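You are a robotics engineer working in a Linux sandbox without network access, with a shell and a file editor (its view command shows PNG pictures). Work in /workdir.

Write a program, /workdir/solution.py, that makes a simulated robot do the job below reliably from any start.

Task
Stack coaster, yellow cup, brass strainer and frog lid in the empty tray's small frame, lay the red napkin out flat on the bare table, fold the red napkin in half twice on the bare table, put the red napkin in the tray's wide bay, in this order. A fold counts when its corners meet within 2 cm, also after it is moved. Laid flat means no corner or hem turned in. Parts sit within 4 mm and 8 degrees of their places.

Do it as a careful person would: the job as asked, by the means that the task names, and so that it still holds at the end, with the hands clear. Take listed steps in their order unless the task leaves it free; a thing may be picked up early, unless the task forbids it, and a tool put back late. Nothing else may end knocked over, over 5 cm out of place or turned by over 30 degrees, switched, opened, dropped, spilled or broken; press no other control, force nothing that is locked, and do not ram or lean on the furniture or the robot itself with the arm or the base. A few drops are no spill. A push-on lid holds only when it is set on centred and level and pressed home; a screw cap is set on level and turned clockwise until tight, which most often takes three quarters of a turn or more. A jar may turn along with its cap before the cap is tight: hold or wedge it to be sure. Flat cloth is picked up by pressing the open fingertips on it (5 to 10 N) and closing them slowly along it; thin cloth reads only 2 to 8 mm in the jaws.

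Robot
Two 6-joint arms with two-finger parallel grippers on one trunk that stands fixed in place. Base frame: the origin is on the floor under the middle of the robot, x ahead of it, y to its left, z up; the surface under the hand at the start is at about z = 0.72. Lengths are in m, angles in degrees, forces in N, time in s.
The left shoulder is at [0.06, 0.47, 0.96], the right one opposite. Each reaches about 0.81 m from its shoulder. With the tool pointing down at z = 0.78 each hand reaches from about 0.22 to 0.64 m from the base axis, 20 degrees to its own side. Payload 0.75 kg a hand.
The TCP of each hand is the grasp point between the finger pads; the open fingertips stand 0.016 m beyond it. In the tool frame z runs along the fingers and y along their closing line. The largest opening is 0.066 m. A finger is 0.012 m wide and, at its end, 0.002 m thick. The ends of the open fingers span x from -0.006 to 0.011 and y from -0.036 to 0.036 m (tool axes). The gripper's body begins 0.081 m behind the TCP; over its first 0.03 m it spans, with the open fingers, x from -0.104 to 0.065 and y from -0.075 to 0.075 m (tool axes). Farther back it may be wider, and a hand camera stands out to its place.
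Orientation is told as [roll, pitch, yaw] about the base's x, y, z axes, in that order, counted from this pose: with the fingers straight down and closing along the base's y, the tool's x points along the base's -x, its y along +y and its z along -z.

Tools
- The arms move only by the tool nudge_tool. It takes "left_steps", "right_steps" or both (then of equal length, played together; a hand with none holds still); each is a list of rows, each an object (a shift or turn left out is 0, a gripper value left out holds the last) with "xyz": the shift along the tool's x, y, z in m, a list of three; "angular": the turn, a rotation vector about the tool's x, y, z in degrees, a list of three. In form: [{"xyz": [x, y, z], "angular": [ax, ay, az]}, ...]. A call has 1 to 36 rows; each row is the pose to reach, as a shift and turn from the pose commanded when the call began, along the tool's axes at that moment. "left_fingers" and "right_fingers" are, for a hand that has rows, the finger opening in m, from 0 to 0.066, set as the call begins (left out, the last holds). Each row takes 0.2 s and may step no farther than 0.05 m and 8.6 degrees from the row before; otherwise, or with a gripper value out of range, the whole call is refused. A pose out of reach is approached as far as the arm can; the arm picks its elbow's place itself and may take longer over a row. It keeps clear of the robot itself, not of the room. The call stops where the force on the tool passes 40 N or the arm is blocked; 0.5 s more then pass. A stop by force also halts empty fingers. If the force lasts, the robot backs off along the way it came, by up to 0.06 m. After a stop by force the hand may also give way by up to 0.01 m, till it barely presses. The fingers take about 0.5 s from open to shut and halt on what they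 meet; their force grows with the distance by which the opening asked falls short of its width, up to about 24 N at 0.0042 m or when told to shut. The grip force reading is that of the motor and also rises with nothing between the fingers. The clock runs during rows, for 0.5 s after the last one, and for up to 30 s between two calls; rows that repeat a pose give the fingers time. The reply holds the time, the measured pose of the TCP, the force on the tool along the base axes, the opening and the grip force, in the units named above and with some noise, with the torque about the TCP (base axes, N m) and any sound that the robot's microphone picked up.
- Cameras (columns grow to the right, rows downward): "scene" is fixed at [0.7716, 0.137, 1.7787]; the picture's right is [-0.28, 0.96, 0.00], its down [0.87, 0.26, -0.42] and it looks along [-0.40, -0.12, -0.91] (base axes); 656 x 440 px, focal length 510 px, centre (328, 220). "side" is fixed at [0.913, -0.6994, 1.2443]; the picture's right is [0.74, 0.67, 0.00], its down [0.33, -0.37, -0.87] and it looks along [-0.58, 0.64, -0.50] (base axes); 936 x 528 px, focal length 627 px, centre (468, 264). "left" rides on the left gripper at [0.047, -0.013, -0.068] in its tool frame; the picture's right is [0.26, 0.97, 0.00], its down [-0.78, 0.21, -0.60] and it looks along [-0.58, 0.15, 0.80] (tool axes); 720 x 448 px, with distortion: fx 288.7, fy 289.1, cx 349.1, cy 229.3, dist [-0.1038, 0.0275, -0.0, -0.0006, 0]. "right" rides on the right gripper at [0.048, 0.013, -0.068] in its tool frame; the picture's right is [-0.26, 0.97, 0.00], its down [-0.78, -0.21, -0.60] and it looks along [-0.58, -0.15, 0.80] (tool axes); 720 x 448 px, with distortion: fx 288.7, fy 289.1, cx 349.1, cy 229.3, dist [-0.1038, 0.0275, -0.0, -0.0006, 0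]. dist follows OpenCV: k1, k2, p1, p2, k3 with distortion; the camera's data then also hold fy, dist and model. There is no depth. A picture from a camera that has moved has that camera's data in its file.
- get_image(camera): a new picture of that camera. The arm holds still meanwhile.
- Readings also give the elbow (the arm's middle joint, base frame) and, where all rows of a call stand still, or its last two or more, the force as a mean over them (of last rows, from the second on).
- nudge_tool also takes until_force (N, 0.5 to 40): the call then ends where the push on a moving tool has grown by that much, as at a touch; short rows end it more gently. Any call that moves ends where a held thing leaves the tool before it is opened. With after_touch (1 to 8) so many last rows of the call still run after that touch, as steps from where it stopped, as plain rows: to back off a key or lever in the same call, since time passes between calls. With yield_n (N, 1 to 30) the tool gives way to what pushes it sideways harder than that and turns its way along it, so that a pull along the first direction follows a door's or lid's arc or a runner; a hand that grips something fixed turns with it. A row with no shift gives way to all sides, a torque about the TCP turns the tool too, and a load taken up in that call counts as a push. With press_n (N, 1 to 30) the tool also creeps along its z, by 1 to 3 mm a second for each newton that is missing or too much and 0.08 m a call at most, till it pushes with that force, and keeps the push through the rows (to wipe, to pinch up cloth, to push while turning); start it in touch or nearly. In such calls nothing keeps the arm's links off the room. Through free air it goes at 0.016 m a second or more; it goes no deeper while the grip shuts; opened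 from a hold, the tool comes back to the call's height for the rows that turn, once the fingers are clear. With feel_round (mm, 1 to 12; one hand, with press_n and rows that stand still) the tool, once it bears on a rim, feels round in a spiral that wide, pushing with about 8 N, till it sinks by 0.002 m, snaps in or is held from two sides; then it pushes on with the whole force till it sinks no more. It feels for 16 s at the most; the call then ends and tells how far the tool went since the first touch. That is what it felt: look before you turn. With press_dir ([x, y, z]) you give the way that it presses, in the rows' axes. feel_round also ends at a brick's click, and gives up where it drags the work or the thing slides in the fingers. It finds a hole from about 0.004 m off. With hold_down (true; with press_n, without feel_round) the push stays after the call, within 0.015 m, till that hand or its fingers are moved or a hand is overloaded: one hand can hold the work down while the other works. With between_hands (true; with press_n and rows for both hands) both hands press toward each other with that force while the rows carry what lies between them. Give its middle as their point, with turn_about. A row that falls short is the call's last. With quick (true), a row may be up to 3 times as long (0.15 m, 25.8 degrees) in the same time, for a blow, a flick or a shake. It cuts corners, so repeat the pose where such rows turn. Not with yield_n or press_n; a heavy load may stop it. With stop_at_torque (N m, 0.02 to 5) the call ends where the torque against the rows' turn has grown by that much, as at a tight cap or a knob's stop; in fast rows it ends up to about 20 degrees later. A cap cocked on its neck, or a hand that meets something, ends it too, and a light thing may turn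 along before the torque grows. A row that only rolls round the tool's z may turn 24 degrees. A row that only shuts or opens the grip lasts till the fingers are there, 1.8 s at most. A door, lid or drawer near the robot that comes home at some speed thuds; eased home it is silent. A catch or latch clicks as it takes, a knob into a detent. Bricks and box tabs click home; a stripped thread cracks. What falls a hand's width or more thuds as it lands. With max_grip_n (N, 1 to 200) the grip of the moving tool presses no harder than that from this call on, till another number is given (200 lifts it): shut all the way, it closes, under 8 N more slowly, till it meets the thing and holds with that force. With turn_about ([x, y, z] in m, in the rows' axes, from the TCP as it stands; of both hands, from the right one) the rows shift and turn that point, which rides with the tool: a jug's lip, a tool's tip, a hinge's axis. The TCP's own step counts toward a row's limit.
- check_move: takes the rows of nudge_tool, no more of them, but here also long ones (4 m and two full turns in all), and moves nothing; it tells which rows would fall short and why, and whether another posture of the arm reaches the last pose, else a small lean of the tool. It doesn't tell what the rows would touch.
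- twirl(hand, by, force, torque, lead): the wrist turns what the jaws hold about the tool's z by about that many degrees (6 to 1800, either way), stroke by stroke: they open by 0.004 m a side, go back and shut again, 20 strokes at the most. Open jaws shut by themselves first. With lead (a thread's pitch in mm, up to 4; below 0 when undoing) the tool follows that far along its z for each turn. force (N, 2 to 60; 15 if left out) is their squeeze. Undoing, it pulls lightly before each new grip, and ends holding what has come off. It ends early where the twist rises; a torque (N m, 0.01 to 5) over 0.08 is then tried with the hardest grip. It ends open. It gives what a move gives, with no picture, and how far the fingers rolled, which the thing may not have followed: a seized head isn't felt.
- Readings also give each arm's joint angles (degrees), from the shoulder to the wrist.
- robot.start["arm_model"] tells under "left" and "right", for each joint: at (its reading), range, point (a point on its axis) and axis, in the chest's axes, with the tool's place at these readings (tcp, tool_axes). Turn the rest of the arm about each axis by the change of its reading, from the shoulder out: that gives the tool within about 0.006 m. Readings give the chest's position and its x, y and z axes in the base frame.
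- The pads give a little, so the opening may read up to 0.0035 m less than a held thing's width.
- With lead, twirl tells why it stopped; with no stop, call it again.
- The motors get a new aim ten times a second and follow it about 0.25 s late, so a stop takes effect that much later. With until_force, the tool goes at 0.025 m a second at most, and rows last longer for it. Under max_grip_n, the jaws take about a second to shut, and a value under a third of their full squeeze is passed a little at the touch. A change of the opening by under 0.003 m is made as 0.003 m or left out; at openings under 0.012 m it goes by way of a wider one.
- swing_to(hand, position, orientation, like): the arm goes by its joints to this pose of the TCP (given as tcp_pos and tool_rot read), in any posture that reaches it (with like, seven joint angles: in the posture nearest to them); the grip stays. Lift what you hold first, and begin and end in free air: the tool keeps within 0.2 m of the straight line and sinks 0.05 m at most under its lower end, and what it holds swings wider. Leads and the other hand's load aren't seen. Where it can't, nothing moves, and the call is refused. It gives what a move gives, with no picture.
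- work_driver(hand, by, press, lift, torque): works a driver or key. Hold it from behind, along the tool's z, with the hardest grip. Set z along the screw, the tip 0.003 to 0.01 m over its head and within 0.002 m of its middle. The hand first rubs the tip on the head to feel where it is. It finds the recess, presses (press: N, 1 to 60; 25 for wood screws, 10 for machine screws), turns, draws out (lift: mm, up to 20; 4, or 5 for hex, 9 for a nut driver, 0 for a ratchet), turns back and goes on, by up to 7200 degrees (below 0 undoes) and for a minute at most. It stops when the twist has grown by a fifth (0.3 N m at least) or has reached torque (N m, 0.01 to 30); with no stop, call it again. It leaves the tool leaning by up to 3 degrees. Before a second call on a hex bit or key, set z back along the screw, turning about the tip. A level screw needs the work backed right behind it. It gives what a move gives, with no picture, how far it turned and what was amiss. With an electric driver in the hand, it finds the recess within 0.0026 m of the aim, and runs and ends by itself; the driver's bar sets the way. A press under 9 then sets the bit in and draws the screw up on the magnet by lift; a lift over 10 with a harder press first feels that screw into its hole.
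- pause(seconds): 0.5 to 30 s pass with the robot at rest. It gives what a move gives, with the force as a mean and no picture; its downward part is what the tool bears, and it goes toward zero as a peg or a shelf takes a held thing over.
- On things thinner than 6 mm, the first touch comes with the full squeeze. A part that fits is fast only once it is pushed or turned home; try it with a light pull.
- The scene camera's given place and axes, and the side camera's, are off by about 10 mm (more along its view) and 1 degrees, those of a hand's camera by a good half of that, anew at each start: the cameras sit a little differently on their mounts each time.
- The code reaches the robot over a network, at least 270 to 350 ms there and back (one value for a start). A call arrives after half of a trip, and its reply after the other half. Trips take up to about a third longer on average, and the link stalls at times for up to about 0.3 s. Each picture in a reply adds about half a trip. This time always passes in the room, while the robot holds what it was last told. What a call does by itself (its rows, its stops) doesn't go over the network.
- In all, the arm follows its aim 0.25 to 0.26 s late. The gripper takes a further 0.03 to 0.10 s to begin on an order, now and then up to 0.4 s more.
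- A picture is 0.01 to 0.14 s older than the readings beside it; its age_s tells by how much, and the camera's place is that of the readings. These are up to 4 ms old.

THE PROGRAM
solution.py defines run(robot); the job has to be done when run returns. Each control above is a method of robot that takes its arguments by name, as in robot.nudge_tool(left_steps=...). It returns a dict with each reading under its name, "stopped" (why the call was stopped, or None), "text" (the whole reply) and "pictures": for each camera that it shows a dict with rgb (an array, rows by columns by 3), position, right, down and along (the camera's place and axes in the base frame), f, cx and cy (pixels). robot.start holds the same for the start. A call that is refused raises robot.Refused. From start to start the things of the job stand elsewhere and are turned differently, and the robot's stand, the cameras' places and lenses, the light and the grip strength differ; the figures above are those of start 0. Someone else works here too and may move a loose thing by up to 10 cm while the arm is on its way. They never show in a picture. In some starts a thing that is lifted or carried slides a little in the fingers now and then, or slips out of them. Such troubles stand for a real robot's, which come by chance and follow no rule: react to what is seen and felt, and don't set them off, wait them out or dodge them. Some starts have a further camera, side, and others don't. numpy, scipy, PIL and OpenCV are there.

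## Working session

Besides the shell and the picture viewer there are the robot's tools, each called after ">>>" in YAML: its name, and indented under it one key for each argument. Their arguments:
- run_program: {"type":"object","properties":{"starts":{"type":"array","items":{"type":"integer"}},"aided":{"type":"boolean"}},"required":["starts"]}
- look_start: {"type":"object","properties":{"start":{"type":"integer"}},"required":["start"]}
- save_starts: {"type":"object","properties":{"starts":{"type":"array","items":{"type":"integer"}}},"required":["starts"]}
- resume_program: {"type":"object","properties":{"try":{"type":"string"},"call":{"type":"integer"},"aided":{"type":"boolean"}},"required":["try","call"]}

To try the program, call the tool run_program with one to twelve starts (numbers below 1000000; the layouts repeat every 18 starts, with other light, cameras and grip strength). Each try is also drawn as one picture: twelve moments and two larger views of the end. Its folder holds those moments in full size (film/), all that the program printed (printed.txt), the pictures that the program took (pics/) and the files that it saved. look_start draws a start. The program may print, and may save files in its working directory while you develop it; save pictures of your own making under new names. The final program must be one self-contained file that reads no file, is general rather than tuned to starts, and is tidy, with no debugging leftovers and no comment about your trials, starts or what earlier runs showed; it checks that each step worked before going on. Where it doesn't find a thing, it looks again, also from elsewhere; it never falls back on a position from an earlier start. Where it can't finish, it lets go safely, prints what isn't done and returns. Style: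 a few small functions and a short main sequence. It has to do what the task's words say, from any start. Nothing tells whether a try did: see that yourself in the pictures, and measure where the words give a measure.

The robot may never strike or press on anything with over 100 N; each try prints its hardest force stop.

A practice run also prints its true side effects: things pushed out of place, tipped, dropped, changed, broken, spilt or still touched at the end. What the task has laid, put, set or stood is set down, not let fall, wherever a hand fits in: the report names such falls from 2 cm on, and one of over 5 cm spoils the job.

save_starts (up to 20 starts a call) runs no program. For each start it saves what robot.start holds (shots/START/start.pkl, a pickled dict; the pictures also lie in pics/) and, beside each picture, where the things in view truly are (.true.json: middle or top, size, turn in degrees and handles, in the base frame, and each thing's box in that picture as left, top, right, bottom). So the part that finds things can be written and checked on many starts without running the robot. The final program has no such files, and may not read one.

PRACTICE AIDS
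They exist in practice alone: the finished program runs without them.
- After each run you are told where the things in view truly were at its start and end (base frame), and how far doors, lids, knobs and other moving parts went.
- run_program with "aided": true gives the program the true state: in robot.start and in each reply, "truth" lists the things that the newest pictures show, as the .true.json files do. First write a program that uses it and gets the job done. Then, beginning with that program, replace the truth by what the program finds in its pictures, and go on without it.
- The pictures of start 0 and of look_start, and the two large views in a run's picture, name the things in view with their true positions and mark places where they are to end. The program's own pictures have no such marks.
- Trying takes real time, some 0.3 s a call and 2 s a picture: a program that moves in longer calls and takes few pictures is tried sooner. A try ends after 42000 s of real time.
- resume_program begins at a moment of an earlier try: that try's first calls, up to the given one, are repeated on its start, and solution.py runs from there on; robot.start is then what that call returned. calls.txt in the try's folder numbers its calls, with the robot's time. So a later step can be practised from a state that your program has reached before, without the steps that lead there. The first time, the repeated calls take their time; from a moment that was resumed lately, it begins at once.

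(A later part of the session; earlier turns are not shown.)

```bash
cd /workdir && cat src/h_fold.py src/h_turn.py src/i_main.py
```

```text
# ---------------------------------------------------------------- folding the napkin
# For each fold the hands pinch both ends of the middle line and lift the napkin by it. Then they draw it
# toward the robot and down, so that the two hanging halves come to lie on each other.
P = {}

RIDGE = (0.001, 20, 6, 3)    # how readily hands yield that hold such a line
# Stations of the two draws: distance from the end, height, and tilt of the hands.
FIRST_DRAW = [(.21, .15, 10), (.21, .125, 10), (.16, .095, 10), (.11, .08, 15), (.055, .055, 25), (0, .02, 35)]

# Where a hand pinches: between which corners, how far toward the second one and how far in from the rim;
# the lean that it likes; and by how much the cloth that it draws in from the two sides may differ.
Pinch = namedtuple("Pinch", "corners bias inset lean slack")


def radial(arm, point, line):
    """The heading along a line that points away from the arm's shoulder."""
    outward = heading(point - arm.shoulder)
    return outward + wrap(line - outward, 180)


def side_axes(corners, pinch):
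    """The directions along the side that is to be pinched, and out of the cloth there."""
    first, second = corners[list(pinch.corners)]
    along = unit(second - first)
    return along, np.cross(along, UP) * np.sign(np.cross(along, UP) @ (first - corners.mean(0)))


def side_ends(outlines, corners, pinch):
    """Both ends of the side that is to be pinched, each in the outline for its corner; None where hidden."""
    along, out = side_axes(corners, pinch)
    return [outlines[k].farthest(corners[k], way * along + .3 * out) for k, way in zip(pinch.corners, (-1, 1))]


def corner_outlines(rig, corners, line):
    """The napkin's outline at each corner, as the hand on that side sees it from above."""
    outlines = {}
    for pair in ((0, 1), (3, 2)):
        rig.travel({arm: aimed(at_height(corners[k], 0), radial(arm, corners.mean(0), line), 0, .09)
                    for arm, k in zip(rig.arms, pair)}, over=.07, grip=.06)
        for arm, k in zip(rig.arms, pair):
            outlines[k] = Outline(rig.look(arm), .6 * corners[k] + .4 * corners.mean(0), .14)
    return outlines


def side_middle(outlines, corners, pinch):
    """The point that is to be pinched, or None if the rim is not where it was."""
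    (along, out), ends = side_axes(corners, pinch), side_ends(outlines, corners, pinch)
    if any(end is None for end in ends):
        return None
    middle = np.mean(ends, 0) + along * pinch.bias
    rim = np.vstack([outlines[k].rim[outlines[k].real] for k in pinch.corners]) - middle
    rim = rim[(np.abs(rim @ along) < .03) & (np.abs(rim @ out) < .035)]
    DBG('ends', *pinch.corners, ends, middle, along, out, rim)
    return at_height(middle + out * (np.median(rim @ out) - pinch.inset), .002) if len(rim) > 30 else None


def line_grips(rig, points, pinches, width):
    """Both hands' poses on two points: in reach, clear of each other and leaning about as they would like."""
    leans, line = np.arange(-50, 51, 5), heading(points[0] - points[1])
    picks = np.indices((len(leans), len(leans))).reshape(2, -1)
    poses = {arm: np.array([edge_pose(point, radial(arm, np.mean(points, 0), line), lean) for lean in leans])[pick]
             for arm, point, pick in zip(rig.arms, points, picks)}
    strain = rig.room.strain(poses, {arm: width for arm in rig.arms}, rig.arms).max(1)
    best = np.argmin(((leans[picks].T - [pinch.lean for pinch in pinches]) ** 2).sum(1) / 1e6 + strain)
    DBG('grips', leans[picks[:, best]], strain[best], points)
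    return {arm: poses[arm][best] for arm in poses} if strain[best] < Room.MARGIN else None


def bear_down(rig, shifts, force, grip=None):
    """Presses the hands on the table while their fingertips swing along it, about the point where the arm gives."""
    swings = {arm: np.r_[shift[:2], 0, np.cross(shift, UP) / .28] for arm, shift in shifts.items()}
    down = -unit(sum(arm.pose[2, :3] for arm in shifts))
    rig.send({arm: [arm.row(nudged(arm.sent, swing * share)) for share in (.5, 1, 1)] for arm, swing in swings.items()},
             grip, {"press_n": force, "press_dir": down.tolist()})


def land(rig, arm, goal, force):
    """Presses the open fingertips on the cloth, again and again until they are centred on the goal."""
    aim, inward = goal, unit((arm.shoulder - goal[:3, 3]) * [1, 1, 0])
    for attempt in range(4):
        for height in (.05, .03)[not attempt:]:
            rig.move(lifted({arm: aim}, height))
        rig.move({arm: aim}, speed=0.04, free=False)
        bear_down(rig, {arm: inward * force * P.get('k', .0007)}, force)
        miss = (arm.tip - goal[:3, 3]) * [1, 1, 0]
        DBG('land', arm, goal)
        if abs(miss @ goal[:3, 1]) < .0015 and norm(miss) < .004:
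            break
        aim = shifted(aim, -miss)


def iron(rig, arm, goal):
    """Presses the cloth flat between the places where the fingers are to pinch it."""
    for width in (.026, .004):
        rig.move(lifted({arm: goal}, .025), grip=width)
        rig.move({arm: goal}, speed=0.04, free=False)
        rig.press(arm, 10, 3)
        rig.move(lifted({arm: goal}, .04))


def pinch_line(rig, goals, width, force, ironed):
    """Shuts both hands on the cloth at once, so that one ridge rises between them."""
    rig.travel(lifted(goals, .04), over=.06, give=RIDGE, grip=width, max_grip_n=200)
    for arm in ironed:
        iron(rig, arm, goals[arm])
        rig.move(lifted({arm: goals[arm]}, .04), grip=width)
    DBG('before', goals, width)
    for arm in sorted(goals, key=lambda arm: goals[arm][0, 3]):
        land(rig, arm, goals[arm], force)
    DBG('stage', goals, width)
    for narrower in np.arange(width - .008, .015, -.0079):
        bear_down(rig, {arm: (goals[arm][:3, 3] - arm.tip) * P.get('gain', .8) for arm in goals}, force, narrower)
        DBG('stage', goals, width)
    rig.stay(rig.arms, grip=0)


def uneven(rig, before, goals, pinches):
    """The hands that hold no cloth, or have not drawn it in alike from both sides."""
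    corners, view, arms = before.corners(), rig.look(), []
    after = [Outline(view, corner, .07) for corner in corners]
    for arm, pinch in zip(rig.arms, pinches):
        along, drift = side_axes(corners, pinch)[0], arm.tip - goals[arm][:3, 3]
        ends = zip(side_ends([before] * 4, corners, pinch), side_ends(after, corners, pinch), (1, -1))
        drawn = [way * (now_ - then - drift) @ along for then, now_, way in ends if then is not None and now_ is not None]
        DBG('drawn', arm, drawn)
        even = drawn and np.ptp(drawn) < pinch.slack and abs(np.mean(drawn) - .014) < .0065
        arms += [] if even and has_cloth(arm) else [arm]
    return arms


def pinch_middle(rig, pinches, width, force, ironed=()):
    """Pinches the napkin's middle line; lets go and begins again while the pinch is uneven."""
    for attempt in range(4):
        outline = overview(rig)
        corners = outline.corners()
        outlines = corner_outlines(rig, corners, heading(side_axes(corners, pinches[0])[1]))
        points = [side_middle(outlines, corners, pinch) for pinch in pinches]
        goals = all(point is not None for point in points) and line_grips(rig, points, pinches, width + .008)
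        if goals:
            pinch_line(rig, goals, width, force, ironed)
            ironed = uneven(rig, outline, goals, pinches)
            if not ironed or (attempt == 3 and has_cloth(*rig.arms)):
                return True
            bear_down(rig, {arm: 0 * UP for arm in rig.arms}, force, width)
            let_go(rig, rig.arms, width)
    return False


def carried(held, place, yaw, tilt):
    """The hands that hold a line, moved so that it lies at a place across a heading, and tilted toward that."""
    left, right = (pose[:3, 3] for pose in held.values())
    motion = level(place, yaw) @ np.linalg.inv(level(at_height((left + right) / 2, 0), heading(left - right) - 90))
    return {arm: tilted(motion @ pose, yaw, tilt) for arm, pose in held.items()}


def draw_stations(held, end, way):
    return [carried(held, end + [ahead, 0, height], 0, tilt) for ahead, height, tilt in way]


def easiest_end(rig, held, way, ends):
    """Of these ends of a draw, each with a cost, the one for which the hands have to turn aside least."""
    def cost(option):
        stations = fill(draw_stations(held, option[1], way), 0.04, 12)
        eased, strain = rig.ease(stations, RIDGE)
        twist = max(norm(gap(planned[arm], poses[arm])[1][::2]) for planned, poses in zip(stations, eased) for arm in held)
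        return option[0] + 15 * strain + .2 * twist

    return min(ends, key=cost)[1]


def draw_down(rig, way, ends, pull=0.0):
    """Lifts the pinched line, pulls it taut, draws the napkin down toward the robot and lets go."""
    line = rig.left.tip - rig.right.tip
    held = {arm: shifted(arm.pose, unit(line) * pull * side) for arm, side in zip(rig.arms, (1, -1))}
    (ahead, height, tilt), yaw, end = way[0], wrap(heading(line) - 90), easiest_end(rig, held, way, ends)
    first, last = at_height(rig.right.tip + line / 2, height), end + [ahead, 0, height]
    rig.steer(lifted(held, .03), give=RIDGE, speed=0.08)
    rig.steer(lifted(held, height - .005), give=RIDGE, speed=0.08)
    rig.steer(*[carried(held, first + (last - first) * share ** 2, yaw * (1 - share), tilt * share)
                for share in (.25, .5, .75, 1)], give=RIDGE, speed=0.1)
    DBG('over', end)
    rig.steer(*draw_stations(held, end, way[1:]), give=RIDGE, speed=0.06)
    DBG('down', end)
    rig.stay(rig.arms, grip=.025)
    rig.steer({arm: shifted(arm.pose, [-.012, 0, .03]) for arm in rig.arms}, speed=0.05)
    rig.steer(lifted(now(rig.arms), .05), give=FREE)


def draw_ends(rig):
    """Points where the draw can end, each with a cost: best with a gap to the dish, and in reach of the left hand."""
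    x = max(rig.room.edge + .016, .305)
    low, high = lane(rig.room, x, SIDE / 2 + .012)
    ends = [at_height([x + ahead, aside], 0)
            for aside in np.linspace(max(low, -.1), max(min(high, .12), low), 13) for ahead in (0, .012, .025)]
    return [(abs(end[1] - max(.045, low + .07)) + abs(end[0] - .33) + 4 * max(norm((end - rig.left.shoulder)[:2]) - .55, 0), end)
            for end in ends]


def fold_once(rig):
    """Folds the flat napkin in half, to one side of the robot's middle."""
    if not pinch_middle(rig, [Pinch(corners, P.get('b1', -.002), .012, 15, .009) for corners in ((0, 3), (1, 2))], P.get('w1', .034), 8):
        return False
    draw_down(rig, FIRST_DRAW, draw_ends(rig), .007)
    return overview(rig).fills(.283, .143, .018)


# ---------------------------------------------------------------- the second fold, and stowing
# One hand lifts an end of the folded napkin a little by its crease. The other one passes a finger under the raised
# hem and along it to the open corner. So it takes all layers there by their faces, flat and in line.

# Stations of that finger: distance into the cloth, share of the hem, height and roll; and height of the crease.
SLIDE = [(-.025, 1, .03, 1, .05), (-.008, 1, .014, 1, .05), (.024, 1, .004, 1, .05), (.025, .45, .003, .5, .048),
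         (.025, 0, .003, 0, .025)]


class End:
    """The right (side 1) or left end of the folded napkin. Its axes run into the cloth, to the crease and up."""

    def __init__(self, corner, yaw, side, opposite=None):
        self.corner, self.yaw, self.side, self.opposite = at_height(corner, 0), yaw, side, opposite
        self.axes = np.array([toward(yaw), toward(yaw + 90 * side), UP])

    def at(self, *offset):
        return self.corner + np.array(offset) @ self.axes

    def sight(self, view):
        """Puts the open corner where a picture shows it. False if it does not."""
        corner = Outline(view, self.corner, .08, .006).squared(self.corner, -self.axes[:2])
        DBG('sight', self, corner)
        self.corner = self.corner if corner is None else corner
        return corner is not None

    def crease_hand(self, tip, share):
        """The hand that holds the crease, after a share of the turn."""
        return tilted(hand_pose(tip, self.yaw + 190 + 135 * share), self.yaw - 125, 32)

    def corner_hand(self, tip, tilt, lean, roll=0):
        """The hand that holds the open corner, tilted into the cloth, leaning and rolled away from the crease."""
        return tilted(hand_pose(tip, self.yaw - (90 + roll) * self.side, lean), self.yaw, tilt)


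def standing(pose, width, point):
    """The tilted hand, opened to a width, with the middle of its lower fingertip just over a point."""
    edge = apply(pose, [[x, -np.sign(pose[2, 1]) * (width / 2 + .002), 0] for x in (-.006, .011)])
    return shifted(pose, point - np.r_[edge.mean(0)[:2], edge[:, 2].min()])


def pinch_crease(rig, arm, end, guess, along, depth):
    """Presses one fingertip on the table beside the crease's end, and shuts the hand as that wedges under it."""
    rig.travel({arm: aimed(guess, end.yaw + 180, 20, .09)}, grip=.045, max_grip_n=200)
    crease = Outline(rig.look(arm), guess, .07, .006).squared(guess, end.axes[:2] * [[-1], [1]])
    if crease is None:
        return False
    DBG('crease', end, crease)
    goal = cheapest(rig, arm, [(abs(lean - 20) - 3 * tilt, standing(tilted(hand_pose(crease, end.yaw + 180, lean), end.yaw - 90 * end.side, tilt),
                                                          .045, crease + [along, .008, .002] @ end.axes))
                               for lean in range(5, 46, 5) for tilt in range(15, 41, 5)], .045)
    rig.steer({arm: shifted(goal, UP * .03)})
    rig.lower({arm: goal}, hover=.012, within=.003)
    rig.move({arm: shifted(goal, -end.axes[1] * depth)}, speed=0.04, free=False)
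    for width in (.045, .027, .016, 0):
        sunk = {arm: shifted(arm.pose, UP * (width - arm.width) / 2 * abs(arm.pose[2, 1]) * P.get('sink', .7))}
        rig.move(sunk, sunk, sunk, grip=width, **arm.pressing(P.get('fm', 5)))
    end.ear = (arm.tip - crease) @ end.axes[0]
    DBG('pinched', end, arm)
    return has_cloth(arm)


def take_corner(rig, arm, lifter, end):
    """Raises the pinched crease, slides a finger in under it and on to the open corner, and shuts the hand there."""
    def raised(height):
        return {lifter: shifted(pinch, [0, -height ** 2 / .22, height] @ end.axes)}

    def slide(tilt, lean, back, roll):
        run = (lifter.tip - end.corner) @ end.axes[1] - .028
        return [{arm: standing(end.corner_hand(end.corner, tilt, lean - back * rolled, roll * rolled), OPEN,
                               end.at(into, .02 + run * share, height))} | raised(crease)
                for into, share, height, rolled, crease in SLIDE]

    pinch = lifter.pose
    rig.steer(raised(.03), raised(.05), speed=0.05)
    if not (end.sight(rig.look(arm)) and has_cloth(lifter)):
        rig.steer(raised(.015), speed=0.05)
        return False
    way = min((slide(*angles) for angles in product((57, 53, 49, 45), (10, -5), (0, 12, 24), (0, 15, 30))),
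              key=lambda way: max(rig.strain(way), .002))
    for part in (way[:2], way[2:3], way[3:]):
        rig.steer(*part, give=(.001, 5, 10, 10), speed=0.05)
        DBG('slide', end, arm)
    finger = arm.pose[:3, 1] * -np.sign(arm.pose[2, 1]) * arm.width / 2
    end.bite, end.span = end.axes @ (arm.tip + finger - end.corner), (pinch[:3, 3] - arm.tip) @ end.axes[1]
    rig.steer({arm: shifted(arm.pose, .6 * finger)}, give=FREE, grip=0, speed=0.03)
    return has_cloth(arm, lifter)


def slip_off(rig, arm):
    """Opens the hand a little and draws it back along its fingers."""
    rig.stay([arm], grip=.024)
    rig.steer({arm: arm.pose @ frame(position=-UP * .05)}, give=FREE, speed=0.06)


def take_end(rig, side, along, depth, thickness):
    """Takes an end of the folded napkin in both hands, anew while layers are missing. Returns the end, or None."""
    lifter, taker = rig.arms[::side]
    for least in (thickness, thickness, 0):
        corners = overview(rig).corners()
        crease, corner, opposite = corners[[1, 2, 3] if side > 0 else [0, 3, 2]]
        end = End(corner, heading(side * np.array([1, -1, -1, 1]) @ corners), side, opposite)
        DBG('end', end)
        rig.travel({taker: end.corner_hand(end.at(-.03, -.01, .085), 30, 0)}, grip=OPEN, max_grip_n=200)
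        taken = pinch_crease(rig, lifter, end, crease, along, depth) and take_corner(rig, taker, lifter, end)
        DBG('taken', end, taken)
        if taken and taker.width > least:
            return end
        for arm in (taker, lifter):
            slip_off(rig, arm)
    return None


def turn_over(rig, end):
    """Draws the strip along by its held end, turns that over like a page and lays it on the other end.

    How high the end is lifted sets the length of the upper half. If that is short, it drags the lower corner along.
    """
    def hands(angle, radius):
        ray, share = [-np.cos(np.radians(angle)), 0, np.sin(np.radians(angle))] @ far.axes, angle / 180
        tip = far.at(-SIDE / 2, end.bite[1], .004) + ray * radius
        return {rig.left: far.crease_hand(tip + far.axes[1] * (end.span + P.get('span', .003)) + ray * (.008 + .02 * share), share),
                rig.right: far.corner_hand(tip, 60 - 50 * share, 10)}

    def swing(*stations):
        rig.steer(*[hands(*station) for station in stations], give=(.002, 15, 20, 15), speed=0.06)
        view, lower, before = rig.look(rig.right), End(far.corner, -90, -1), far.corner
        view.clear[:, :int(view.project(rig.right.tip)[0]) + 10] = 0
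        lower.sight(view)
        far.corner = lower.corner
        DBG('far', far)
        return far.corner[1] - before[1]

    x, y, _ = end.opposite
    clear = DISH.place[1] + .085 * np.abs(toward(DISH.yaw)).sum()
    far, lift, reach = End([x, min(max(clear + SIDE / 2 + .01, (x - .42) / 2), y)], 90, 1), P.get('lift', .084), P.get('reach', .085)
    first = hands(25, .09)
    ahead = far.axes[0] * max(rig.right.tip[1] - first[rig.right][1, 3] - .02, 0)
    rig.steer({arm: shifted(first[arm], ahead) for arm in rig.arms}, give=(.002, 15, 20, 15), speed=0.06)
    swing((25, .09), (60, .08))
    for attempt in range(3):
        swing((90, lift), (120, lift - .005))
        dragged = swing((145, reach), (165, reach))
        if dragged < .005:
            break
        swing((130, lift - .015))
        lift += dragged / 2
    rig.steer(hands(P.get('last', 171), reach - .002), give=(.002, 15, 20, 15), speed=0.04, free=False)
    DBG('far', far)
    smooth_off(rig, rig.arms, far.axes[0])


def smooth_off(rig, arms, way):
    """Lets go of corners that stand up between the fingers, and wipes them down along a way."""
    rig.stay(arms, grip=P.get('op', .026))
    DBG('off', arms[-1])
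    rig.steer({arm: shifted(arm.pose, way * P.get('wipe', .045) + UP * .004) for arm in arms}, give=(.002, 15, 20, 15), speed=0.04)
    DBG('off', arms[-1])
    rig.steer(lifted(now(arms), .07), give=FREE)


def fold_again(rig):
    """Folds the strip in half."""
    end = take_end(rig, 1, P.get('along2', .025), P.get('deep2', .008), 0)
    if not end:
        return False
    turn_over(rig, end)
    return overview(rig).fills(.145, .14, .018)


def fold_napkin(rig):
    """Lays the napkin out and folds it twice; begins anew if a fold does not come out."""
    for attempt in range(P.get('tries', 3)):
        lay_out(rig)
        if fold_once(rig) and fold_again(rig):
            return
        let_go(rig, rig.arms)
    raise Trouble("the corners do not meet")


def make_room(rig):
    """Draws the folded napkin away from the stack, if a hand would not fit between them."""
    corners = overview(rig).corners()
    by = corners[[0, 3], 1].mean() - TRAY.place[1] + .3
    if by > .015:
        drag(rig, corners[1:3].mean(0) + [0, .035, 0], toward(-90) * by)


def stow(rig):
    """Lifts the folded napkin by its open corner and lays it down along the diagonal of the tray's wide bay."""
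    def hand(back, height, yaw, lean):
        return {rig.left: TRAY.pose @ hand_pose(P.get('tip', [.032, -.006, 0]) + toward(135) * back + UP * height, yaw, lean)}

    make_room(rig)
    end = take_end(rig, -1, P.get('along3', .04), P.get('deep3', .015), .0026)
    if not end:
        raise Trouble("cannot pick up the folded napkin")
    slip_off(rig, rig.right)
    park(rig, [rig.right])
    rig.steer(*[{rig.left: tilted(hand_pose(end.at(along, along, height), end.yaw + turn_, lean), end.yaw - 45, tilt)}
                for along, height, turn_, lean, tilt in ((.035, .07, 60, 5, 40), (.06, .13, 45, 20, 15), (.1, .2, 45, 30, 0))], speed=0.08)
    DBG('carry', 'up')
    rig.travel(hand(.17, .3, -135, 30), over=.3, give=HELD, speed=0.12)
    for way in P.get('bay', [[(.19, .2, -135, 30)], [(.185, .16, -135, 30), (.15, .135, -135, 30), (.09, .1, -125, 25)], [(.035, .055, -110, 20), (0, .028, -100, 15)]]):
        rig.steer(*[hand(*station) for station in way], give=(.002, 15, 20, 15), speed=0.07)
        DBG('carry', 'lay')
    smooth_off(rig, [rig.left], toward(TRAY.yaw - 15))
    if not overview(rig).fills(.145, .14, .02):
        raise Trouble("the napkin has come unfolded")


def DBG(*a):
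    pass


# ---------------------------------------------------------------- the job

def withdraw(rig):
    """Sets down whatever the hands still hold, and takes them clear."""
    for arm in rig.arms:
        if .0006 < arm.width < .059:
            floor = rig.room.top_near(arm.tip, .03) + .003
            rig.move({arm: shifted(arm.pose, UP * min(0, floor - arm.tip[2]))}, speed=0.04, free=False, until_force=10)
            rig.stay([arm], grip=OPEN)
            rig.move(lifted(now([arm]), .06), speed=0.06)
    park(rig)


def run(robot):
    rig = Rig(robot)
    steps = {"find the things": survey,
             **{f"stack the {part.name}": partial(stack, part=part) for part in PARTS},
             "lay out and fold the napkin": fold_napkin,
             "put the napkin in the tray": stow}
    try:
        for name in list(steps):
            steps[name](rig)
            del steps[name]
    except Trouble as trouble:
        print(f"Not done: {'; '.join(steps)}. Reason: {trouble}.")
        with suppress(Trouble):
            withdraw(rig)
```

```bash
cd /workdir && cat src/d_survey.py src/e_stack.py
```

```text
# ---------------------------------------------------------------- the survey

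def park(rig, arms=None):
    """Takes the hands up and out of the scene camera's way."""
    goals = {arm: hand_pose([.16, .22 * side, .97], -70 * side) for arm, side in zip(rig.arms, (1, -1))
             if arm in (arms or rig.arms) and norm(arm.tip - [.16, .22 * side, .97]) > 0.03}
    if goals:
        rig.travel(goals, grip=OPEN)


def find_crate(view):
    """The corner of the tall yellow crate that is nearest to the work, or None."""
    red, yellow, light = np.moveaxis(view.tints - view.mount.wood, -1, 0)
    labels, _ = ndimage.label(ndimage.binary_opening((yellow - 1.5 * red + light.clip(0) / 2 > .4) & (view.clear > 0)))
    sizes = np.bincount(labels[labels > 0], minlength=1)
    if sizes.max() < 1200:
        return None
    pixels = np.argwhere(labels == sizes.argmax())[:, ::-1]
    rim, foot = (np.percentile(view.ground(pixels, height), 0.2, axis=0) for height in (0.31, 0))
    return np.maximum(rim, foot - 0.012)


def find_edge(view):
    """How far ahead the table begins."""
    points = grid([TRAY.place[0] - .17, DISH.place[1] + .13], TRAY.place - [.085, .15, 0], .003)
    tints = np.median(view.from_above(points)[0], 1) * [3, 3, 1]
    return points[1 + norm(tints[2:] - tints[:-2]).argmax(), 0, 0] + .005


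def mark(room, *things):
    """Tells the room where these things stand."""
    for thing in things:
        top = thing.hull[:, 2].max() + {LID: 0.025, DISH: 0.005}.get(thing, 0.002)
        room.put(thing.name, thing.place + UP * top / 2, [*thing.half, top / 2], thing.yaw)


def furnish(room, scene, over_tray, margin):
    """Tells the room where the table's edge, the tray, the dish and the crate are."""
    room.edge = find_edge(scene)
    mark(room, TRAY, DISH)
    corner = find_crate(over_tray)
    if corner is not None:
        room.put("crate", at_height(corner + 0.2, 0.155), np.array([.2, .2, .155]) + margin)


def find_parts(view, parts, low, high):
    """Puts each part where it matches best and no other has been found. Returns those found."""
    view, found = copy.copy(view), []
    view.clear = view.clear.copy()
    for part in parts:
        pose, score = part.spot(view, low, high)
        if score > 0.55:
            part.put(pose)
            found.append(part)
            cv2.fillConvexPoly(view.clear, cv2.convexHull(view.project(apply(pose, part.hull)).astype(np.int32)), 0)
    return found


def first_look(rig):
    """Finds all things roughly in the scene picture."""
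    for attempt in range(3):
        view = rig.look()
        missing = []
        for thing, low, high in ((TRAY, [.2, 0], [.65, .6]), (DISH, [.2, -.6], [.75, 0])):
            pose, score = thing.spot(view, low, high, cell=0.004)
            thing.put(pose)
            missing += [thing] * bool(score < 0.45)
        found = find_parts(view, PARTS, [TRAY.place[0] - .14, DISH.place[1] + .13], TRAY.place + [.35, .02, 0])
        missing += [part for part in PARTS if part not in found]
        if not missing:
            return view
    raise Trouble("cannot find the " + ", ".join(thing.name for thing in missing))


def tour(rig):
    """Pictures of the things from both hands, in many postures."""
    near = sorted((part.place for part in PARTS), key=lambda place: norm(place - rig.right.shoulder))
    tray, dish, middle = TRAY.place, DISH.place, (near[0] + near[1]) / 2
    stops = [((tray, 0, 0, .24), (near[0], 30, 35, .2)),
             ((tray, 35, 0, .15), (middle, 70, 40, .14)),
             ((tray - [0, .06, 0], -20, 15, .1), (near[0], 120, 20, .12)),
             ((tray, -70, -10, .17), (dish, 90, 15, .15)),
             ((near[2], -30, 35, .16), (dish, 0, 0, .2)),
             ((middle, -100, 30, .13), (dish, -45, 15, .11)),
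             ((near[0], -30, 15, .11), (dish, 20, -20, .13))]
    views = []
    for stop in stops:
        rig.travel({arm: aimed(*aim) for arm, aim in zip(rig.arms, stop)}, over=0.09)
        views += [rig.look(arm) for arm in rig.arms]
    return views


def fingertips(arm, views):
    """A term that ties a hand's camera to its open fingertips, which are dark in all its pictures."""
    view = views[0]
    light = np.sort([view.rgb.max(2) for view in views], 0)[-2]
    dark = np.argwhere(ndimage.binary_opening(light < 0.6 * np.exp(arm.wood[2]), np.ones((2, 2))))[:, ::-1]
    tips = np.array([[.006, side * (view.width / 2 + .0005), 0] for side in (-1, 1)])

    def pixels(points):
        return view.project(apply(view.hand, points))

    near = [dark[norm(dark - pixel) < 60] for pixel in pixels(tips)]
    if not all(map(len, near)):
        raise Trouble(f"cannot see the {arm.side} fingertips")
    found = [part[np.argmax(part @ way)] for part, way in zip(near, pixels(tips * [1, .97, 1] + UP * .002) - pixels(tips))]
    return lambda: np.repeat(pixels(tips) - found, 25), arm


def sighting(thing, view):
    """A term that ties a thing to where its colour shows in a picture, or None."""
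    if not view.shows(thing.place, 0.55):
        return None
    pose, score = thing.spot(view, thing.place - .06, thing.place + .06, cell=0.004, yaw=thing.yaw)
    pixel = view.project(pose[:3, 3] + UP * thing.height)
    return (lambda: view.project(thing.place + UP * thing.height) - pixel, view.mount, thing) if score > 0.6 else None


def calibrate(rig, views):
    """Finds the errors of the arms and the cameras, together with the places of the things."""
    unknowns = [*rig.arms, rig.stand, *THINGS]
    tips = [fingertips(arm, [view for view in views if view.mount is arm]) for arm in rig.arms]
    adjust(tips, unknowns, 5)
    sightings = [term for view in views for thing in THINGS if (term := sighting(thing, view))]
    for scale in (12, 5, 2, 2):
        adjust(tips + sightings, unknowns, scale)
    for reach in (16, 16, 12, 12, 10, 8, 8, 6, 6, 5, 4, 4, 3, 3):
        edges = [thing.edges(view, reach) for view in views for thing in THINGS if view.shows(thing.place, 0.55)]
        adjust(tips + [term for term, _ in edges], unknowns, max(reach / 4, 0.6), rounds=2)
    return np.mean([share for _, share in edges])


def survey(rig):
    """Finds all things and calibrates the arms and the cameras on them."""
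    for attempt in range(2):
        park(rig)
        views = [first_look(rig)]
        rig.travel({rig.left: aimed(TRAY.place, 0, 0, .24)})
        views.append(rig.look(rig.left))
        furnish(rig.room, *views, 0.03)
        if calibrate(rig, views[:1] + tour(rig)) > 0.45:
            return furnish(rig.room, *views, 0.003)
    raise Trouble("the cameras do not agree on where the things are")


def look_over(rig):
    """A scene picture with the hands out of the way. Finds the tray and the dish again if they have moved."""
    park(rig)
    view = rig.look()
    for thing in (TRAY, DISH):
        pose, score = thing.spot(view, thing.place - .12, thing.place + .12, cell=0.004)
        if score > 0.45 and norm(pose[:3, 3] - thing.place) > .015:
            thing.put(pose)
            thing.fit([view])
            mark(rig.room, thing)
    return view


# ---------------------------------------------------------------- the stack

# Height of the fingertips over a part's foot when it is held, and of its foot over the table in the stack.
GRIP = {COASTER: .0038, CUP: .031, STRAINER: .0235, LID: .0035}
SEAT = {COASTER: .006, CUP: .020, STRAINER: .048, LID: .0735}
# How much of a part's outline shows clearly when it sits in its place.
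CLEARLY = {COASTER: .62, CUP: .65, STRAINER: .55, LID: .5}
NO_WAY = 1e4


def seat(part):
    """The part's pose in the stack."""
    return TRAY.pose @ frame(position=[0, -.094, SEAT[part]])


def grip_pose(part, place, yaw, lean):
    sine = np.sin(np.radians(lean))
    return hand_pose(place + UP * (GRIP[part] + .007 * abs(sine)) + toward(yaw) * .006 * sine, yaw, lean)


def easiest(rig, arm, part, pose, lean, slack=0, stretch=0):
    """The heading at which the arm grips a part in this pose most easily, and what that costs."""
    outward = heading(pose[:3, 3] - arm.shoulder)
    turns = np.arange(-90, 91, 10) if part.round else np.add.outer([0, 180], [-slack, 0, slack]).ravel()
    yaws = outward + wrap(turns + (0 if part.round else heading(pose[:3, 0]) - outward))
    poses = [shifted(grip_pose(part, pose[:3, 3], yaw, lean), UP * rise) for yaw in yaws for rise in (0, .05)]
    over = rig.room.arm_strain(arm, np.array(poses), OPEN, stretch)[1].reshape(len(yaws), -1).max(1)
    costs = 3000 * np.maximum(over + .012, 0) + np.abs(yaws - outward) / 10 + NO_WAY * (over > .003)
    costs += 0 if part.round else 2 * np.abs(wrap(turns, 180))
    return costs.min(), yaws[costs.argmin()]


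def plan_grip(rig, part, start, goal, stretch=0):
    """The cost, arm, lean and headings of the best grip to take a part up and set it down at the goal."""
    plans = []
    for arm in rig.arms:
        for lean in range(-40, 56 if part is CUP else 46, 5):
            cost, taken = easiest(rig, arm, part, start, lean, 9, stretch)
            more, put = easiest(rig, arm, part, goal, lean)
            plans.append((cost + more + abs(lean - 5) + 20 * (arm is rig.right), arm, lean, taken, put))
    return min(plans, key=lambda plan: plan[0])


def find_again(rig, part):
    """Looks for a part that is not where it was, first with the scene camera, then with the hands'."""
    for arm in (None, *rig.arms):
        if arm:
            rig.travel({arm: aimed(at_height(TRAY.place + [.12, -.2, 0], 0), heading(TRAY.place - arm.shoulder), 20, .25)})
        view = rig.look(arm) if arm else look_over(rig)
        if find_parts(view, [part], DISH.place - [.25, .1, 0], TRAY.place + [.38, .2, 0]):
            stacked = norm((part.place - seat(part)[:3, 3])[:2]) < .03
            part.put(shifted(part.pose, UP * (SEAT[part] if stacked else .007) * (rig.room.top_near(part.place, 0) > TABLE)))
            if part.fit([view]) > 0.3:
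                return
        park(rig)
    raise Trouble(f"cannot find the {part.name}")


def still_there(part, view):
    """Refines a part's place in a picture. False if it is not to be seen near where it was."""
    before = part.pose
    part.put(before, part.LYING / 6)
    return part.fit([view]) > 0.25 and norm(part.place - before[:3, 3]) < 0.012


def holds(arm):
    return 0.046 < arm.width < 0.059


def take(rig, arm, part, yaw, lean):
    """Looks at a part on the way down to it, grips and lifts it. False if it had moved or is not held."""
    for rise in (.1, .02 + part.height):
        pose = shifted(grip_pose(part, part.place, yaw, lean), UP * rise)
        rig.travel({arm: pose if rise < .1 else aimed(pose[:3, 3] - UP * rise, yaw, lean, rise)},
                   over=.13 * (rise == .1), grip=OPEN)
        if part.place[2] < TABLE + .04 and not still_there(part, rig.look(arm)):
            return False
    goal = {arm: grip_pose(part, part.place, yaw, lean)}
    if rig.move(lifted(goal, .025), speed=0.07) and rig.lower(goal, within=.002):
        rig.stay([arm], grip=0, max_grip_n=22)
    across = level([0, 0, 0], heading(arm.pose[:3, 1]) - 90)
    centred = part.place + across[:3, 1] * ((arm.tip - part.place) @ across[:3, 1])
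    part.in_hand = np.linalg.inv(arm.pose) @ shifted(across, centred)
    rig.move(lifted(now([arm]), .025), speed=0.06, grip=None if holds(arm) else OPEN)
    return holds(arm)


def in_hand(rig, arm, part):
    """Measures how the part sits in the fingers."""
    part.put(arm.pose @ part.in_hand, part.LOOSE * (1 if part.round else np.array([1, .3, 1, .2, 1, .3])))
    if part.fit([rig.look(arm)], (24, 16, 10, 6, 4, 3)) > 0.25:
        part.in_hand = np.linalg.inv(arm.pose) @ part.pose


def carry(rig, arm, part, end):
    """Takes the held part to just above the hand's end pose, on the lowest way round or over the other things."""
    def route(aside):
        bend = {arm: shifted(arm.halfway(arm.pose, end), np.cross(unit(end[:3, 3] - arm.tip), UP) * aside)}
        way = [now([arm]), *fill([now([arm]), bend, {arm: end}], 0.02, 12)]
        feet = np.array([(station[arm] @ part.in_hand)[:3, 3] for station in way])
        rises = np.array([min(rig.room.top_near(foot, part.half.max() + .03) - TABLE, .085) for foot in feet]) + .018
        way, strain = rig.ease([lifted(*pair) for pair in zip(way, TABLE + rises - feet[:, 2])], give)
        return rises.sum() + 100 * max(strain, .002) + (feet[1:, 0].min() < rig.room.edge + .05), way

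    give = (0.003, 10, 10, 5)
    rig.steer(*min(map(route, (0, .05, -.05, .1, -.1)), key=lambda option: option[0])[1], give=give, speed=0.12)


def set_down(rig, arm, part, goal, yaw):
    """Carries the held part to its goal and sets it down there. False if it is lost on the way."""
    def hand(rise):
        spin = yaw + 90 - heading((goal @ np.linalg.inv(part.in_hand))[:3, 1])
        spin = spin if part.round else 180 * round(spin / 180)
        return {arm: shifted(goal @ level([0, 0, 0], spin) @ np.linalg.inv(part.in_hand), UP * rise)}

    carry(rig, arm, part, hand(0)[arm])
    clear = rig.room.top_near(goal[:3, 3], 0) - goal[2, 3]
    for rise in (.024, .012):
        if not holds(arm):
            return False
        rig.move(hand(clear + rise), speed=0.06)
        in_hand(rig, arm, part)
    for attempt in range(3):
        rig.lower(hand(.002 * (part is LID)), min(clear, .003) + .005, .0008, part.in_hand[:3, 3])
        if norm((arm.pose @ part.in_hand - goal)[:2, 3]) < .0014:
            break
    part.put(arm.pose @ part.in_hand)
    rig.stay([arm], grip=arm.width + .008)
    rig.move(lifted(now([arm]), .02), speed=0.04)
    rig.move(lifted(now([arm]), .03), grip=OPEN)
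    return True


def drag(rig, part, goal):
    """Draws a flat part over the table with shut fingertips."""
    arm = rig.left
    touch = unit(at_height(arm.shoulder - part.place, -TABLE)) * .01 + UP * part.hull[:, 2].max()
    outward, places = heading(part.place - arm.shoulder), np.linspace(part.place, goal[:3, 3], 5)
    way, strain = min((rig.ease([{arm: hand_pose(place + touch, outward + side, 30)} for place in places], HELD, 0)
                       for side in (0, 45, 90)), key=lambda way: max(way[1], .002))
    if strain > Room.MARGIN:
        raise Trouble(f"cannot reach the {part.name}")
    rig.travel({arm: way[0][arm] @ frame(position=[.01, 0, -.07])}, grip=OPEN)
    if still_there(part, rig.look(arm)):
        rig.move(lifted(way[0], .02), lifted(way[0], .003), grip=0, speed=0.04)
        rig.press(arm, 4, 4)
        rig.move(*[lifted(station, arm.tip[2] - way[0][arm][2, 3]) for station in way[1:]], speed=0.04, **arm.pressing(4))
        rig.steer(lifted(now([arm]), .04), speed=0.08)


def bring_nearer(rig, part):
    """Moves a part that no hand can take to the stack to a free spot from which one can."""
    options = []
    for way in range(90, 300, 30):
        for distance in np.arange(.025, .23, .025):
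            goal = shifted(part.pose, toward(way) * distance)
            if max(rig.room.top_near(point, .012) for point in apply(goal, part.hull[4::9])) == TABLE:
                cost, *plan = plan_grip(rig, part, part.pose, goal, .018) if part.round else [0]
                options.append((cost + plan_grip(rig, part, goal, seat(part))[0] + 200 * distance, goal, plan))
            elif not part.round:
                break
    cost, goal, plan = min(options, key=lambda option: option[0], default=(NO_WAY, None, None))
    if cost >= NO_WAY:
        raise Trouble(f"cannot reach the {part.name}")
    if part.round:
        shift(rig, part, goal, *plan)
    else:
        drag(rig, part, goal)


def shift(rig, part, goal, arm, lean, taken, put):
    park(rig, [other for other in rig.arms if other is not arm])
    return take(rig, arm, part, taken, lean) and set_down(rig, arm, part, goal, put)


def seated(rig, arm, part, within):
    """Measures a part on the stack from two sides, and tells whether it sits in its place."""
    goal, views = seat(part), []
    outward = heading(goal[:3, 3] - arm.shoulder)
    for side in (-45, 35):
        rig.travel({arm: aimed(goal[:3, 3] + UP * part.height, outward + side, 0, .085)}, over=0)
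        views.append(rig.look(arm))
    TRAY.put(TRAY.pose, TRAY.LYING / 4)
    TRAY.fit([view.without(part) for view in views])
    shape, sway = BORE if part is STRAINER else part, .12 if part is CUP else .005
    shape.put(seat(part), np.array([.003, .003, .001, sway, sway, .03]))
    clear = shape.fit(views, (8, 5, 4, 3)) > CLEARLY[part]
    good = clear and norm(shape.error[:2]) < within and norm(shape.error[3:5]) < .056 and abs(shape.error[5]) < .02
    guesses = [(2 * good, shape.pose)]
    for by in [] if good else [0 * UP] + [toward(way) * far for way in range(0, 360, 60) for far in (.007, .015)]:
        shape.put(shifted(seat(part), by), part.LOOSE * [1, 1, .3, 1, 1, 2])
        guesses.append((shape.fit(views), shape.pose))
    part.put(max(guesses, key=lambda guess: guess[0])[1])
    return good


def stack(rig, part):
    """Puts one part on the stack."""
    mark(rig.room, *PARTS)
    del rig.room.boxes[part.name]
    for attempt in range(8):
        cost, *plan = plan_grip(rig, part, part.pose, seat(part))
        if cost >= NO_WAY:
            bring_nearer(rig, part)
        if cost >= NO_WAY or not shift(rig, part, seat(part), *plan):
            find_again(rig, part)
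        elif seated(rig, plan[0], part, .0028 + .0002 * attempt):
            return mark(rig.room, part)
    raise Trouble(f"the {part.name} does not sit in its place")
```

```bash
cd /workdir && cat dev/log3.py dev/var.py dev/x44.py; grep -n "def draw_out" -A22 bak/src_207/g_lay.py; df -h /workdir | tail -1
```

```text
def h_draw(r,rig,heap,site): c=tc(); log('RES heap',mm(c-site),tn())
wrapfn('draw_out',h_draw)
def rectof(o):
    (_,wh,a)=cv2.minAreaRect(o.rim[:,:2].astype(np.float32)); c=o.corners(); return mm(sorted(wh)),round(wrap(a,90)),round(o.area/wh[0]/wh[1],2),mm(norm(c-np.roll(c,1,0)))
_lo=look_over
def look_over(rig): HAS['view']=_lo(rig); return HAS['view']
def h_over(r,rig,h=None):
    HAS['ol']=r; log('RES  overview',round(r.area,4),*rectof(r),tn())
wrapfn('overview',h_over)
def h_close(r,rig,corners,w):
    c=tc(False); log('RES  close',r and [(a.side[0],nearest(c,t[0]),mm(t[0]-c[nearest(c,t[0])]),round(t[1])) for a,t in r.items()])
wrapfn('close_ups',h_close)
def h_sweep(r,rig,goals,w):
    c=tc(); c=c[HAS['o1']] if w>.06 else c
    log('RES  sweep',r,[(a.side[0],a.width,show(g),mm(a.tip-g[:3,3]),[mm((p-a.tip)@a.pose[:3,:3]) for p in c if norm(p-a.tip)<.05]) for a,g in goals.items()])
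wrapfn('sweep',h_sweep)
def h_spread(r,rig,site,half): c=tc(); log('RES  spread',*sides(c),mm(c[:,2]-TABLE),tn(),half,[a.width for a in rig.arms])
wrapfn('spread',h_spread)
def h_trail(r,rig,site): log('RES  trails',r)
wrapfn('trails_flat',h_trail)
def sv(t,**X):
    save(HAS['rig'],t,o1=HAS.get('o1'),**X)
    if P.get('stop')==t: raise Trouble('stop')
def h_lay(r,rig):
    r=HAS['ol'].corners(); c=tc(False); o=[nearest(c,p) for p in r]; HAS['o1']=[o[k] for k in (0,3,1,2)]; c=c[o]
    log('RES laid',o,mm(norm(c-np.roll(c,1,0))),mm(norm(c-np.roll(c,2,0))[:2]),mm(c[:,2]-TABLE),tn()); shot()
TOPS=[]
def top(view,mid,h=.003,r=.16):
    x,y=np.meshgrid(np.arange(r,-r,-r/150),np.arange(r,-r,-r/150),indexing='ij'); pts=np.dstack([x+mid[0],y+mid[1],0*x+TABLE+h])
    im=sample(view.rgb,view.project(pts)).copy(); TOPS.append(im); cv2.imwrite(f'top{len(TOPS):02d}.png',im[...,::-1])
def shot(): top(HAS['view'],HAS['ol'].middle)
def mtilt(a): return round(float(np.degrees(np.arcsin(a.pose[2,1]))),1)
def DBG(n,*a):
    rig=HAS['rig']
    if n=='before':
        goals,w=a; ax=unit(goals[rig.left][:3,1]*[1,1,0]); HAS['ax']=ax=ax*np.sign(ax[0]+ax[1]); c=HAS['c0']=tc(); L,R_=rig.arms; HAS['tl']={x:[mtilt(x)] for x in rig.arms}
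        HAS['own']=own=(L,L,R_,R_) if abs(ax[0])>.7 else [max(rig.arms,key=lambda x:goals[x][0,3])]*4; log('RES  before',mm([(c[i]-goals[x][:3,3])@ax for i,x in zip(HAS['o1'],own)]))
    if n=='stage':
        for x in rig.arms: HAS['tl'][x].append(mtilt(x))
        log('RES   st',[mm((x.tip-g[:3,3])@g[:3,:2]) for x,g in a[0].items()])
    if n=='land': log('RES   land',a[0].side[0],mm((a[0].tip-a[1][:3,3])@a[1][:3,:3]),mtilt(a[0]))
    if n=='drawn': log('RES  drawn',a[0].side[0],mm(a[1]))
    if n=='grips': log('RES  grips',a[0],mm([a[1],norm(a[2][0]-a[2][1])]))
    if n=='down': HAS['end']=a[0]; log('RES  down',a[0][:2].round(3),mm([norm(rig.left.tip-rig.right.tip)]),[show(x.pose) for x in rig.arms],[x.width for x in rig.arms])
def h_f1(r,rig):
    c=tc(); o=HAS['o1']; log('RES F1',r,'T-B left',mm(c[o[1]]-c[o[0]]),'right',mm(c[o[3]]-c[o[2]])); shot()
def h_pl(r,rig,goals,*_):
    c=tc(); ax=HAS['ax']; o=HAS['o1']; log('RES  tilts',*HAS['tl'].values())
    log('RES pinch',[round(a.width*1000,1) for a in rig.arms],'hand',mm([(a.tip-g[:3,3])@ax for a,g in goals.items()]),'moved',mm((c-HAS['c0'])[o]@ax),'now',mm([(c[i]-x.tip)@ax for i,x in zip(o,HAS['own'])]))
wrapfn('pinch_line',h_pl)
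_DBG=DBG
def EU(end,p): return mm(np.asarray(p)@end.axes.T)
def O4(c): o=HAS['o1']; return c[[o[0],o[1],o[3],o[2]]]   # bottom to top in the packet
def held_idx(end): return slice(2,4) if end.side>0 else slice(0,4)
def pics(rig,*arms):
    if P.get('pics',1):
        for a in arms: SPY[0].get_image(camera=a.side)
def DBG(n,*a):
    rig=HAS['rig']; _DBG(n,*a)
    if n=='end': end=a[0]; c=HAS['c0']=O4(tc()); log('RES end',end.side,mm(end.corner[:2]),round(end.yaw),EU(end,c-end.corner))
    if n=='crease': log('RES  crease',EU(a[0],a[1]-a[0].corner)[:2])
    if n=='pinched': end,A=a; c=O4(tc()); log('RES  pinched',A.width,show(A.pose),EU(end,A.tip-end.corner),'moved',EU(end,(c-HAS['c0'])[held_idx(end)]))
    if n=='sight': end,s=a; c=O4(tc(False)); log('RES  sight',s is not None and (EU(end,s-end.corner)[:2],[EU(end,p-s) for p in c if norm(p-s)<.05]))
    if n=='slide': end,B=a; c=O4(tc()); log('RES  slide',show(B.pose),jj(B),EU(end,lowtip(B)-end.corner),EU(end,c[held_idx(end)]-end.corner)); pics(rig,B)
    if n=='far':
        far=a[0]; c=O4(tc()); o=far.corner; log('RES  far',mm(o[:2]),'c',EU(far,c-o),'tips',[EU(far,x.tip-o) for x in rig.arms],[show(x.pose) for x in rig.arms],[x.width for x in rig.arms])
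    if n=='off': c=O4(tc()); o=at_height(c[:2].mean(0),0); log('RES  off',mm(o[:2]),mm(c-o),'tip',mm(a[0].tip-o))
    if n=='carry':
        c=O4(tc()); L=rig.left; log('RES  carry',a[0],L.width,show(L.pose),mm(L.tip-TRAY.place),[inhand(L,p) for p in c])
        if P.get('pics',1): SPY[0].get_image(camera='scene')
    if n=='taken':
        end,r=a; B=rig.arms[::end.side][1]; c=O4(tc()); pics(rig,B); log('RES  taken',r,[x.width for x in rig.arms],[inhand(B,p) for p in c[2 if end.side>0 else 0:]],r and mm([*end.bite[:2],end.span,end.ear]))
    if n=='hem': c=tc(False); log('RES  hem',a[0] and [(nearest(c,t[0]),int(1000*norm(t[0]-c[nearest(c,t[0])]))) for t in a[0].values()],mm((c-lay_site(rig.room))[:,:2]))
def h_room(r,rig): log('RES room',fin(tc()),mm(tc(False).mean(0)-TRAY.place))
wrapfn('make_room',h_room)
def h_drag(r,rig,p,by): c0=tc(False); log('RES  drag',mm(p[:2]),mm(by[:2]),mm(tc()-c0))
wrapfn('drag',h_drag)
def fin(c): c=O4(c); return f"3D {wide(c)} xy {wide(c*[1,1,0])} {mm(c-at_height(c.mean(0),0))}"
def h_f2(r,rig): log('RES F2',r,fin(tc())); shot()
def h_stow(r,rig):
    top(HAS['view'],apply(TRAY.pose,[0,.02,0]),.01); c=tc(); t=SPY[0].T['red napkin']; g=(TRAY.place-tfoot(TRAY))*[1,1,0]; bay=apply(TRAY.pose,[0,.044,0])
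    b=(np.array(t['corners'])+g-bay)[:,:2]; log('RES STOW',fin(c),'box',mm(b.min(0)),mm(b.max(0)),tn())
def staged(name,hook,tag):
    wrapfn(name,hook); f=globals()[name]
    def g(rig,*a):
        r=f(rig,*a)
        sv(tag,args=a)
        return r
    globals()[name]=g
staged('lay_out',h_lay,'laid'); staged('fold_once',h_f1,'t1'); staged('fold_again',h_f2,'t2')
VAR=dict(b1=[-.001],w1=[.031,.035],lay=[9])
def variant(robot):
    r=np.random.default_rng(int(robot.start['pictures']['scene']['rgb'].sum())); return {k:v[int(r.integers(len(v)))] for k,v in VAR.items()}
def run(robot):
    P.update(popq() if robot.start['t']>1 else variant(robot)); log('RES P',P)
    R,rig,tag,X=begin(robot,P.get('force')); HAS.update(rig=rig,o1=X.get('o1'))
    try:
        if tag is None:
            survey(rig)
            for p in PARTS: stack(rig,p)
            park(rig); rig.look(); log('RES final',[trel(p)[:2] for p in PARTS]); sv('stacked'); tag='stacked'
        if tag in('stacked','laid'): lay_out(rig); fold_once(rig); tag='t1'
        if tag=='t1':
            if not overview(rig).fills(.283,.143,.035): raise Trouble('F1')
            fold_again(rig)
            if not overview(rig).fills(.145,.14,.04): raise Trouble('F2')
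        try: stow(rig)
        finally: look_over(rig); h_stow(0,rig)
    except Trouble as e: log('RES Trouble',e); tc()
    except Exception: log('RES Error',traceback.format_exc()[-600:])
    dump(R)
34:def draw_out(rig, site):
35-    """Draws the heap low out of the dish and round a bend, hand after hand, so that two corners trail flat."""
36-    yaw = DISH.yaw + 90
37-    wad = at_height(overview(rig, .02).middle + toward(yaw - 10) * .043, .075)
38-    bend = at_height([site[0] + .075, min(TRAY.place[1] - .225, DISH.place[1] + .39)], .065)
39-    way = [*zip(np.linspace(wad, bend - [0, .04, 0], 7), np.linspace(yaw, 88, 7)),
40-           (bend + [.025, -.01, 0], 70), (bend + [.095, 0, -.015], 50)]
41-    for arm, about in ((rig.right, 0), (rig.left, -180)):
42-        part = [(tip, yaw) for tip, yaw in way if norm((tip - arm.shoulder)[:2]) < .7]
43-        if len(part) < 2 or not take_wad(rig, arm, at_height(part[0][0], .008), part[0][1] + about):
44-            return
45-        twist, way = heading(arm.pose[:3, 1]) - 90 - part[0][1], way[len(part) - 1:]
46-        part.append((at_height(part[-1][0], .015), part[-1][1]))
47-        rig.steer(*[{arm: hand_pose(tip, yaw + twist, 10)} for tip, yaw in part], speed=0.1, free=False)
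48-        let_go(rig, [arm])
49-        park(rig)
50-
51-
52-def lies_flat(room, outline):
53-    """Whether the napkin lies square to the robot on the bare table, stretched out and with four sharp corners."""
54-    corners = outline.corners()
55-    sides, diagonals = (norm(corners - np.roll(corners, step, 0)) for step in (1, 2))
56-    return (sides.min() > .24 and diagonals.min() > .355 and outline.area > .064 and room.bare(corners, 0)
/dev/vda        252G  4.7G   77G   6% /
```

```bash
cd /workdir && for d in runs/208_* runs/204_*; do echo $d $(stat -c %y $d/printed.txt | cut -c12-19) $(stat -c %y $d/solution.py | cut -c12-19) calls $(wc -l < $d/calls.txt) $(tail -1 $d/calls.txt | cut -c1-60) pics $(ls $d/pics/*.png | wc -l); done; grep -n "def tn" -A3 dev/*.py | head
```

```text
runs/208_start108 11:59:34 11:59:33 calls 367 367 726.8 s get_image pics 103
runs/208_start109 11:59:16 11:59:15 calls 25 25 55.0 s get_image pics 20
runs/208_start110 11:59:37 11:59:36 calls 25 25 51.2 s get_image pics 20
runs/208_start115 11:59:38 11:59:37 calls 249 249 517.0 s get_image pics 80
runs/208_start117 11:59:16 11:59:15 calls 26 26 52.7 s get_image pics 20
runs/208_start118 11:59:17 11:59:16 calls 25 25 49.7 s get_image pics 20
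runs/208_start119 11:59:33 11:59:32 calls 486 486 922.9 s get_image pics 164
runs/208_start120 11:59:36 11:59:35 calls 453 453 804.7 s get_image pics 144
runs/208_start122 11:59:31 11:59:30 calls 329 329 669.7 s get_image pics 90
runs/208_start124 11:59:15 11:59:14 calls 25 25 50.4 s get_image pics 20
runs/208_start125 11:59:17 11:59:17 calls 362 362 747.5 s get_image pics 104
runs/208_start129 11:59:17 11:59:16 calls 312 312 649.4 s get_image pics 85
runs/204_start101 10:06:25 10:06:25 calls 343 343 689.9 s get_image pics 94
runs/204_start102 10:06:05 10:06:05 calls 178 178 351.2 s get_image pics 64
runs/204_start103 10:06:28 10:06:27 calls 472 472 840.1 s get_image pics 163
runs/204_start105 10:06:06 10:06:06 calls 318 318 598.9 s get_image pics 93
runs/204_start106 10:06:06 10:06:06 calls 423 423 791.9 s get_image pics 156
runs/204_start107 10:06:30 10:06:29 calls 413 413 836.6 s get_image pics 109
runs/204_start111 10:06:05 10:06:04 calls 293 293 567.2 s get_image pics 84
runs/204_start90 10:06:06 10:06:05 calls 365 365 660.2 s get_image pics 128
runs/204_start91 10:06:26 10:06:25 calls 549 549 967.7 s get_image pics 192
runs/204_start92 10:06:27 10:06:26 calls 443 443 831.4 s get_image pics 124
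runs/204_start97 10:06:29 10:06:29 calls 188 188 373.5 s get_image pics 67
runs/204_start99 10:06:07 10:06:06 calls 459 459 884.9 s get_image pics 121
dev/st.py:35:def tn(): t=SPY[0].T.get('red napkin',{}); return t.get('lies_open'),t.get('top_z')
dev/st.py-36-def sloc(st,v): v=np.asarray(v); return mm([v@st.along,v@st.across,v[2]])
dev/st.py-37-def nearest(c,p): return int(np.argmin(norm((c-p)[:,:2])))
dev/st.py-38-def wide(c): return int(max(norm(a-b) for a in c for b in c)*1000)
```

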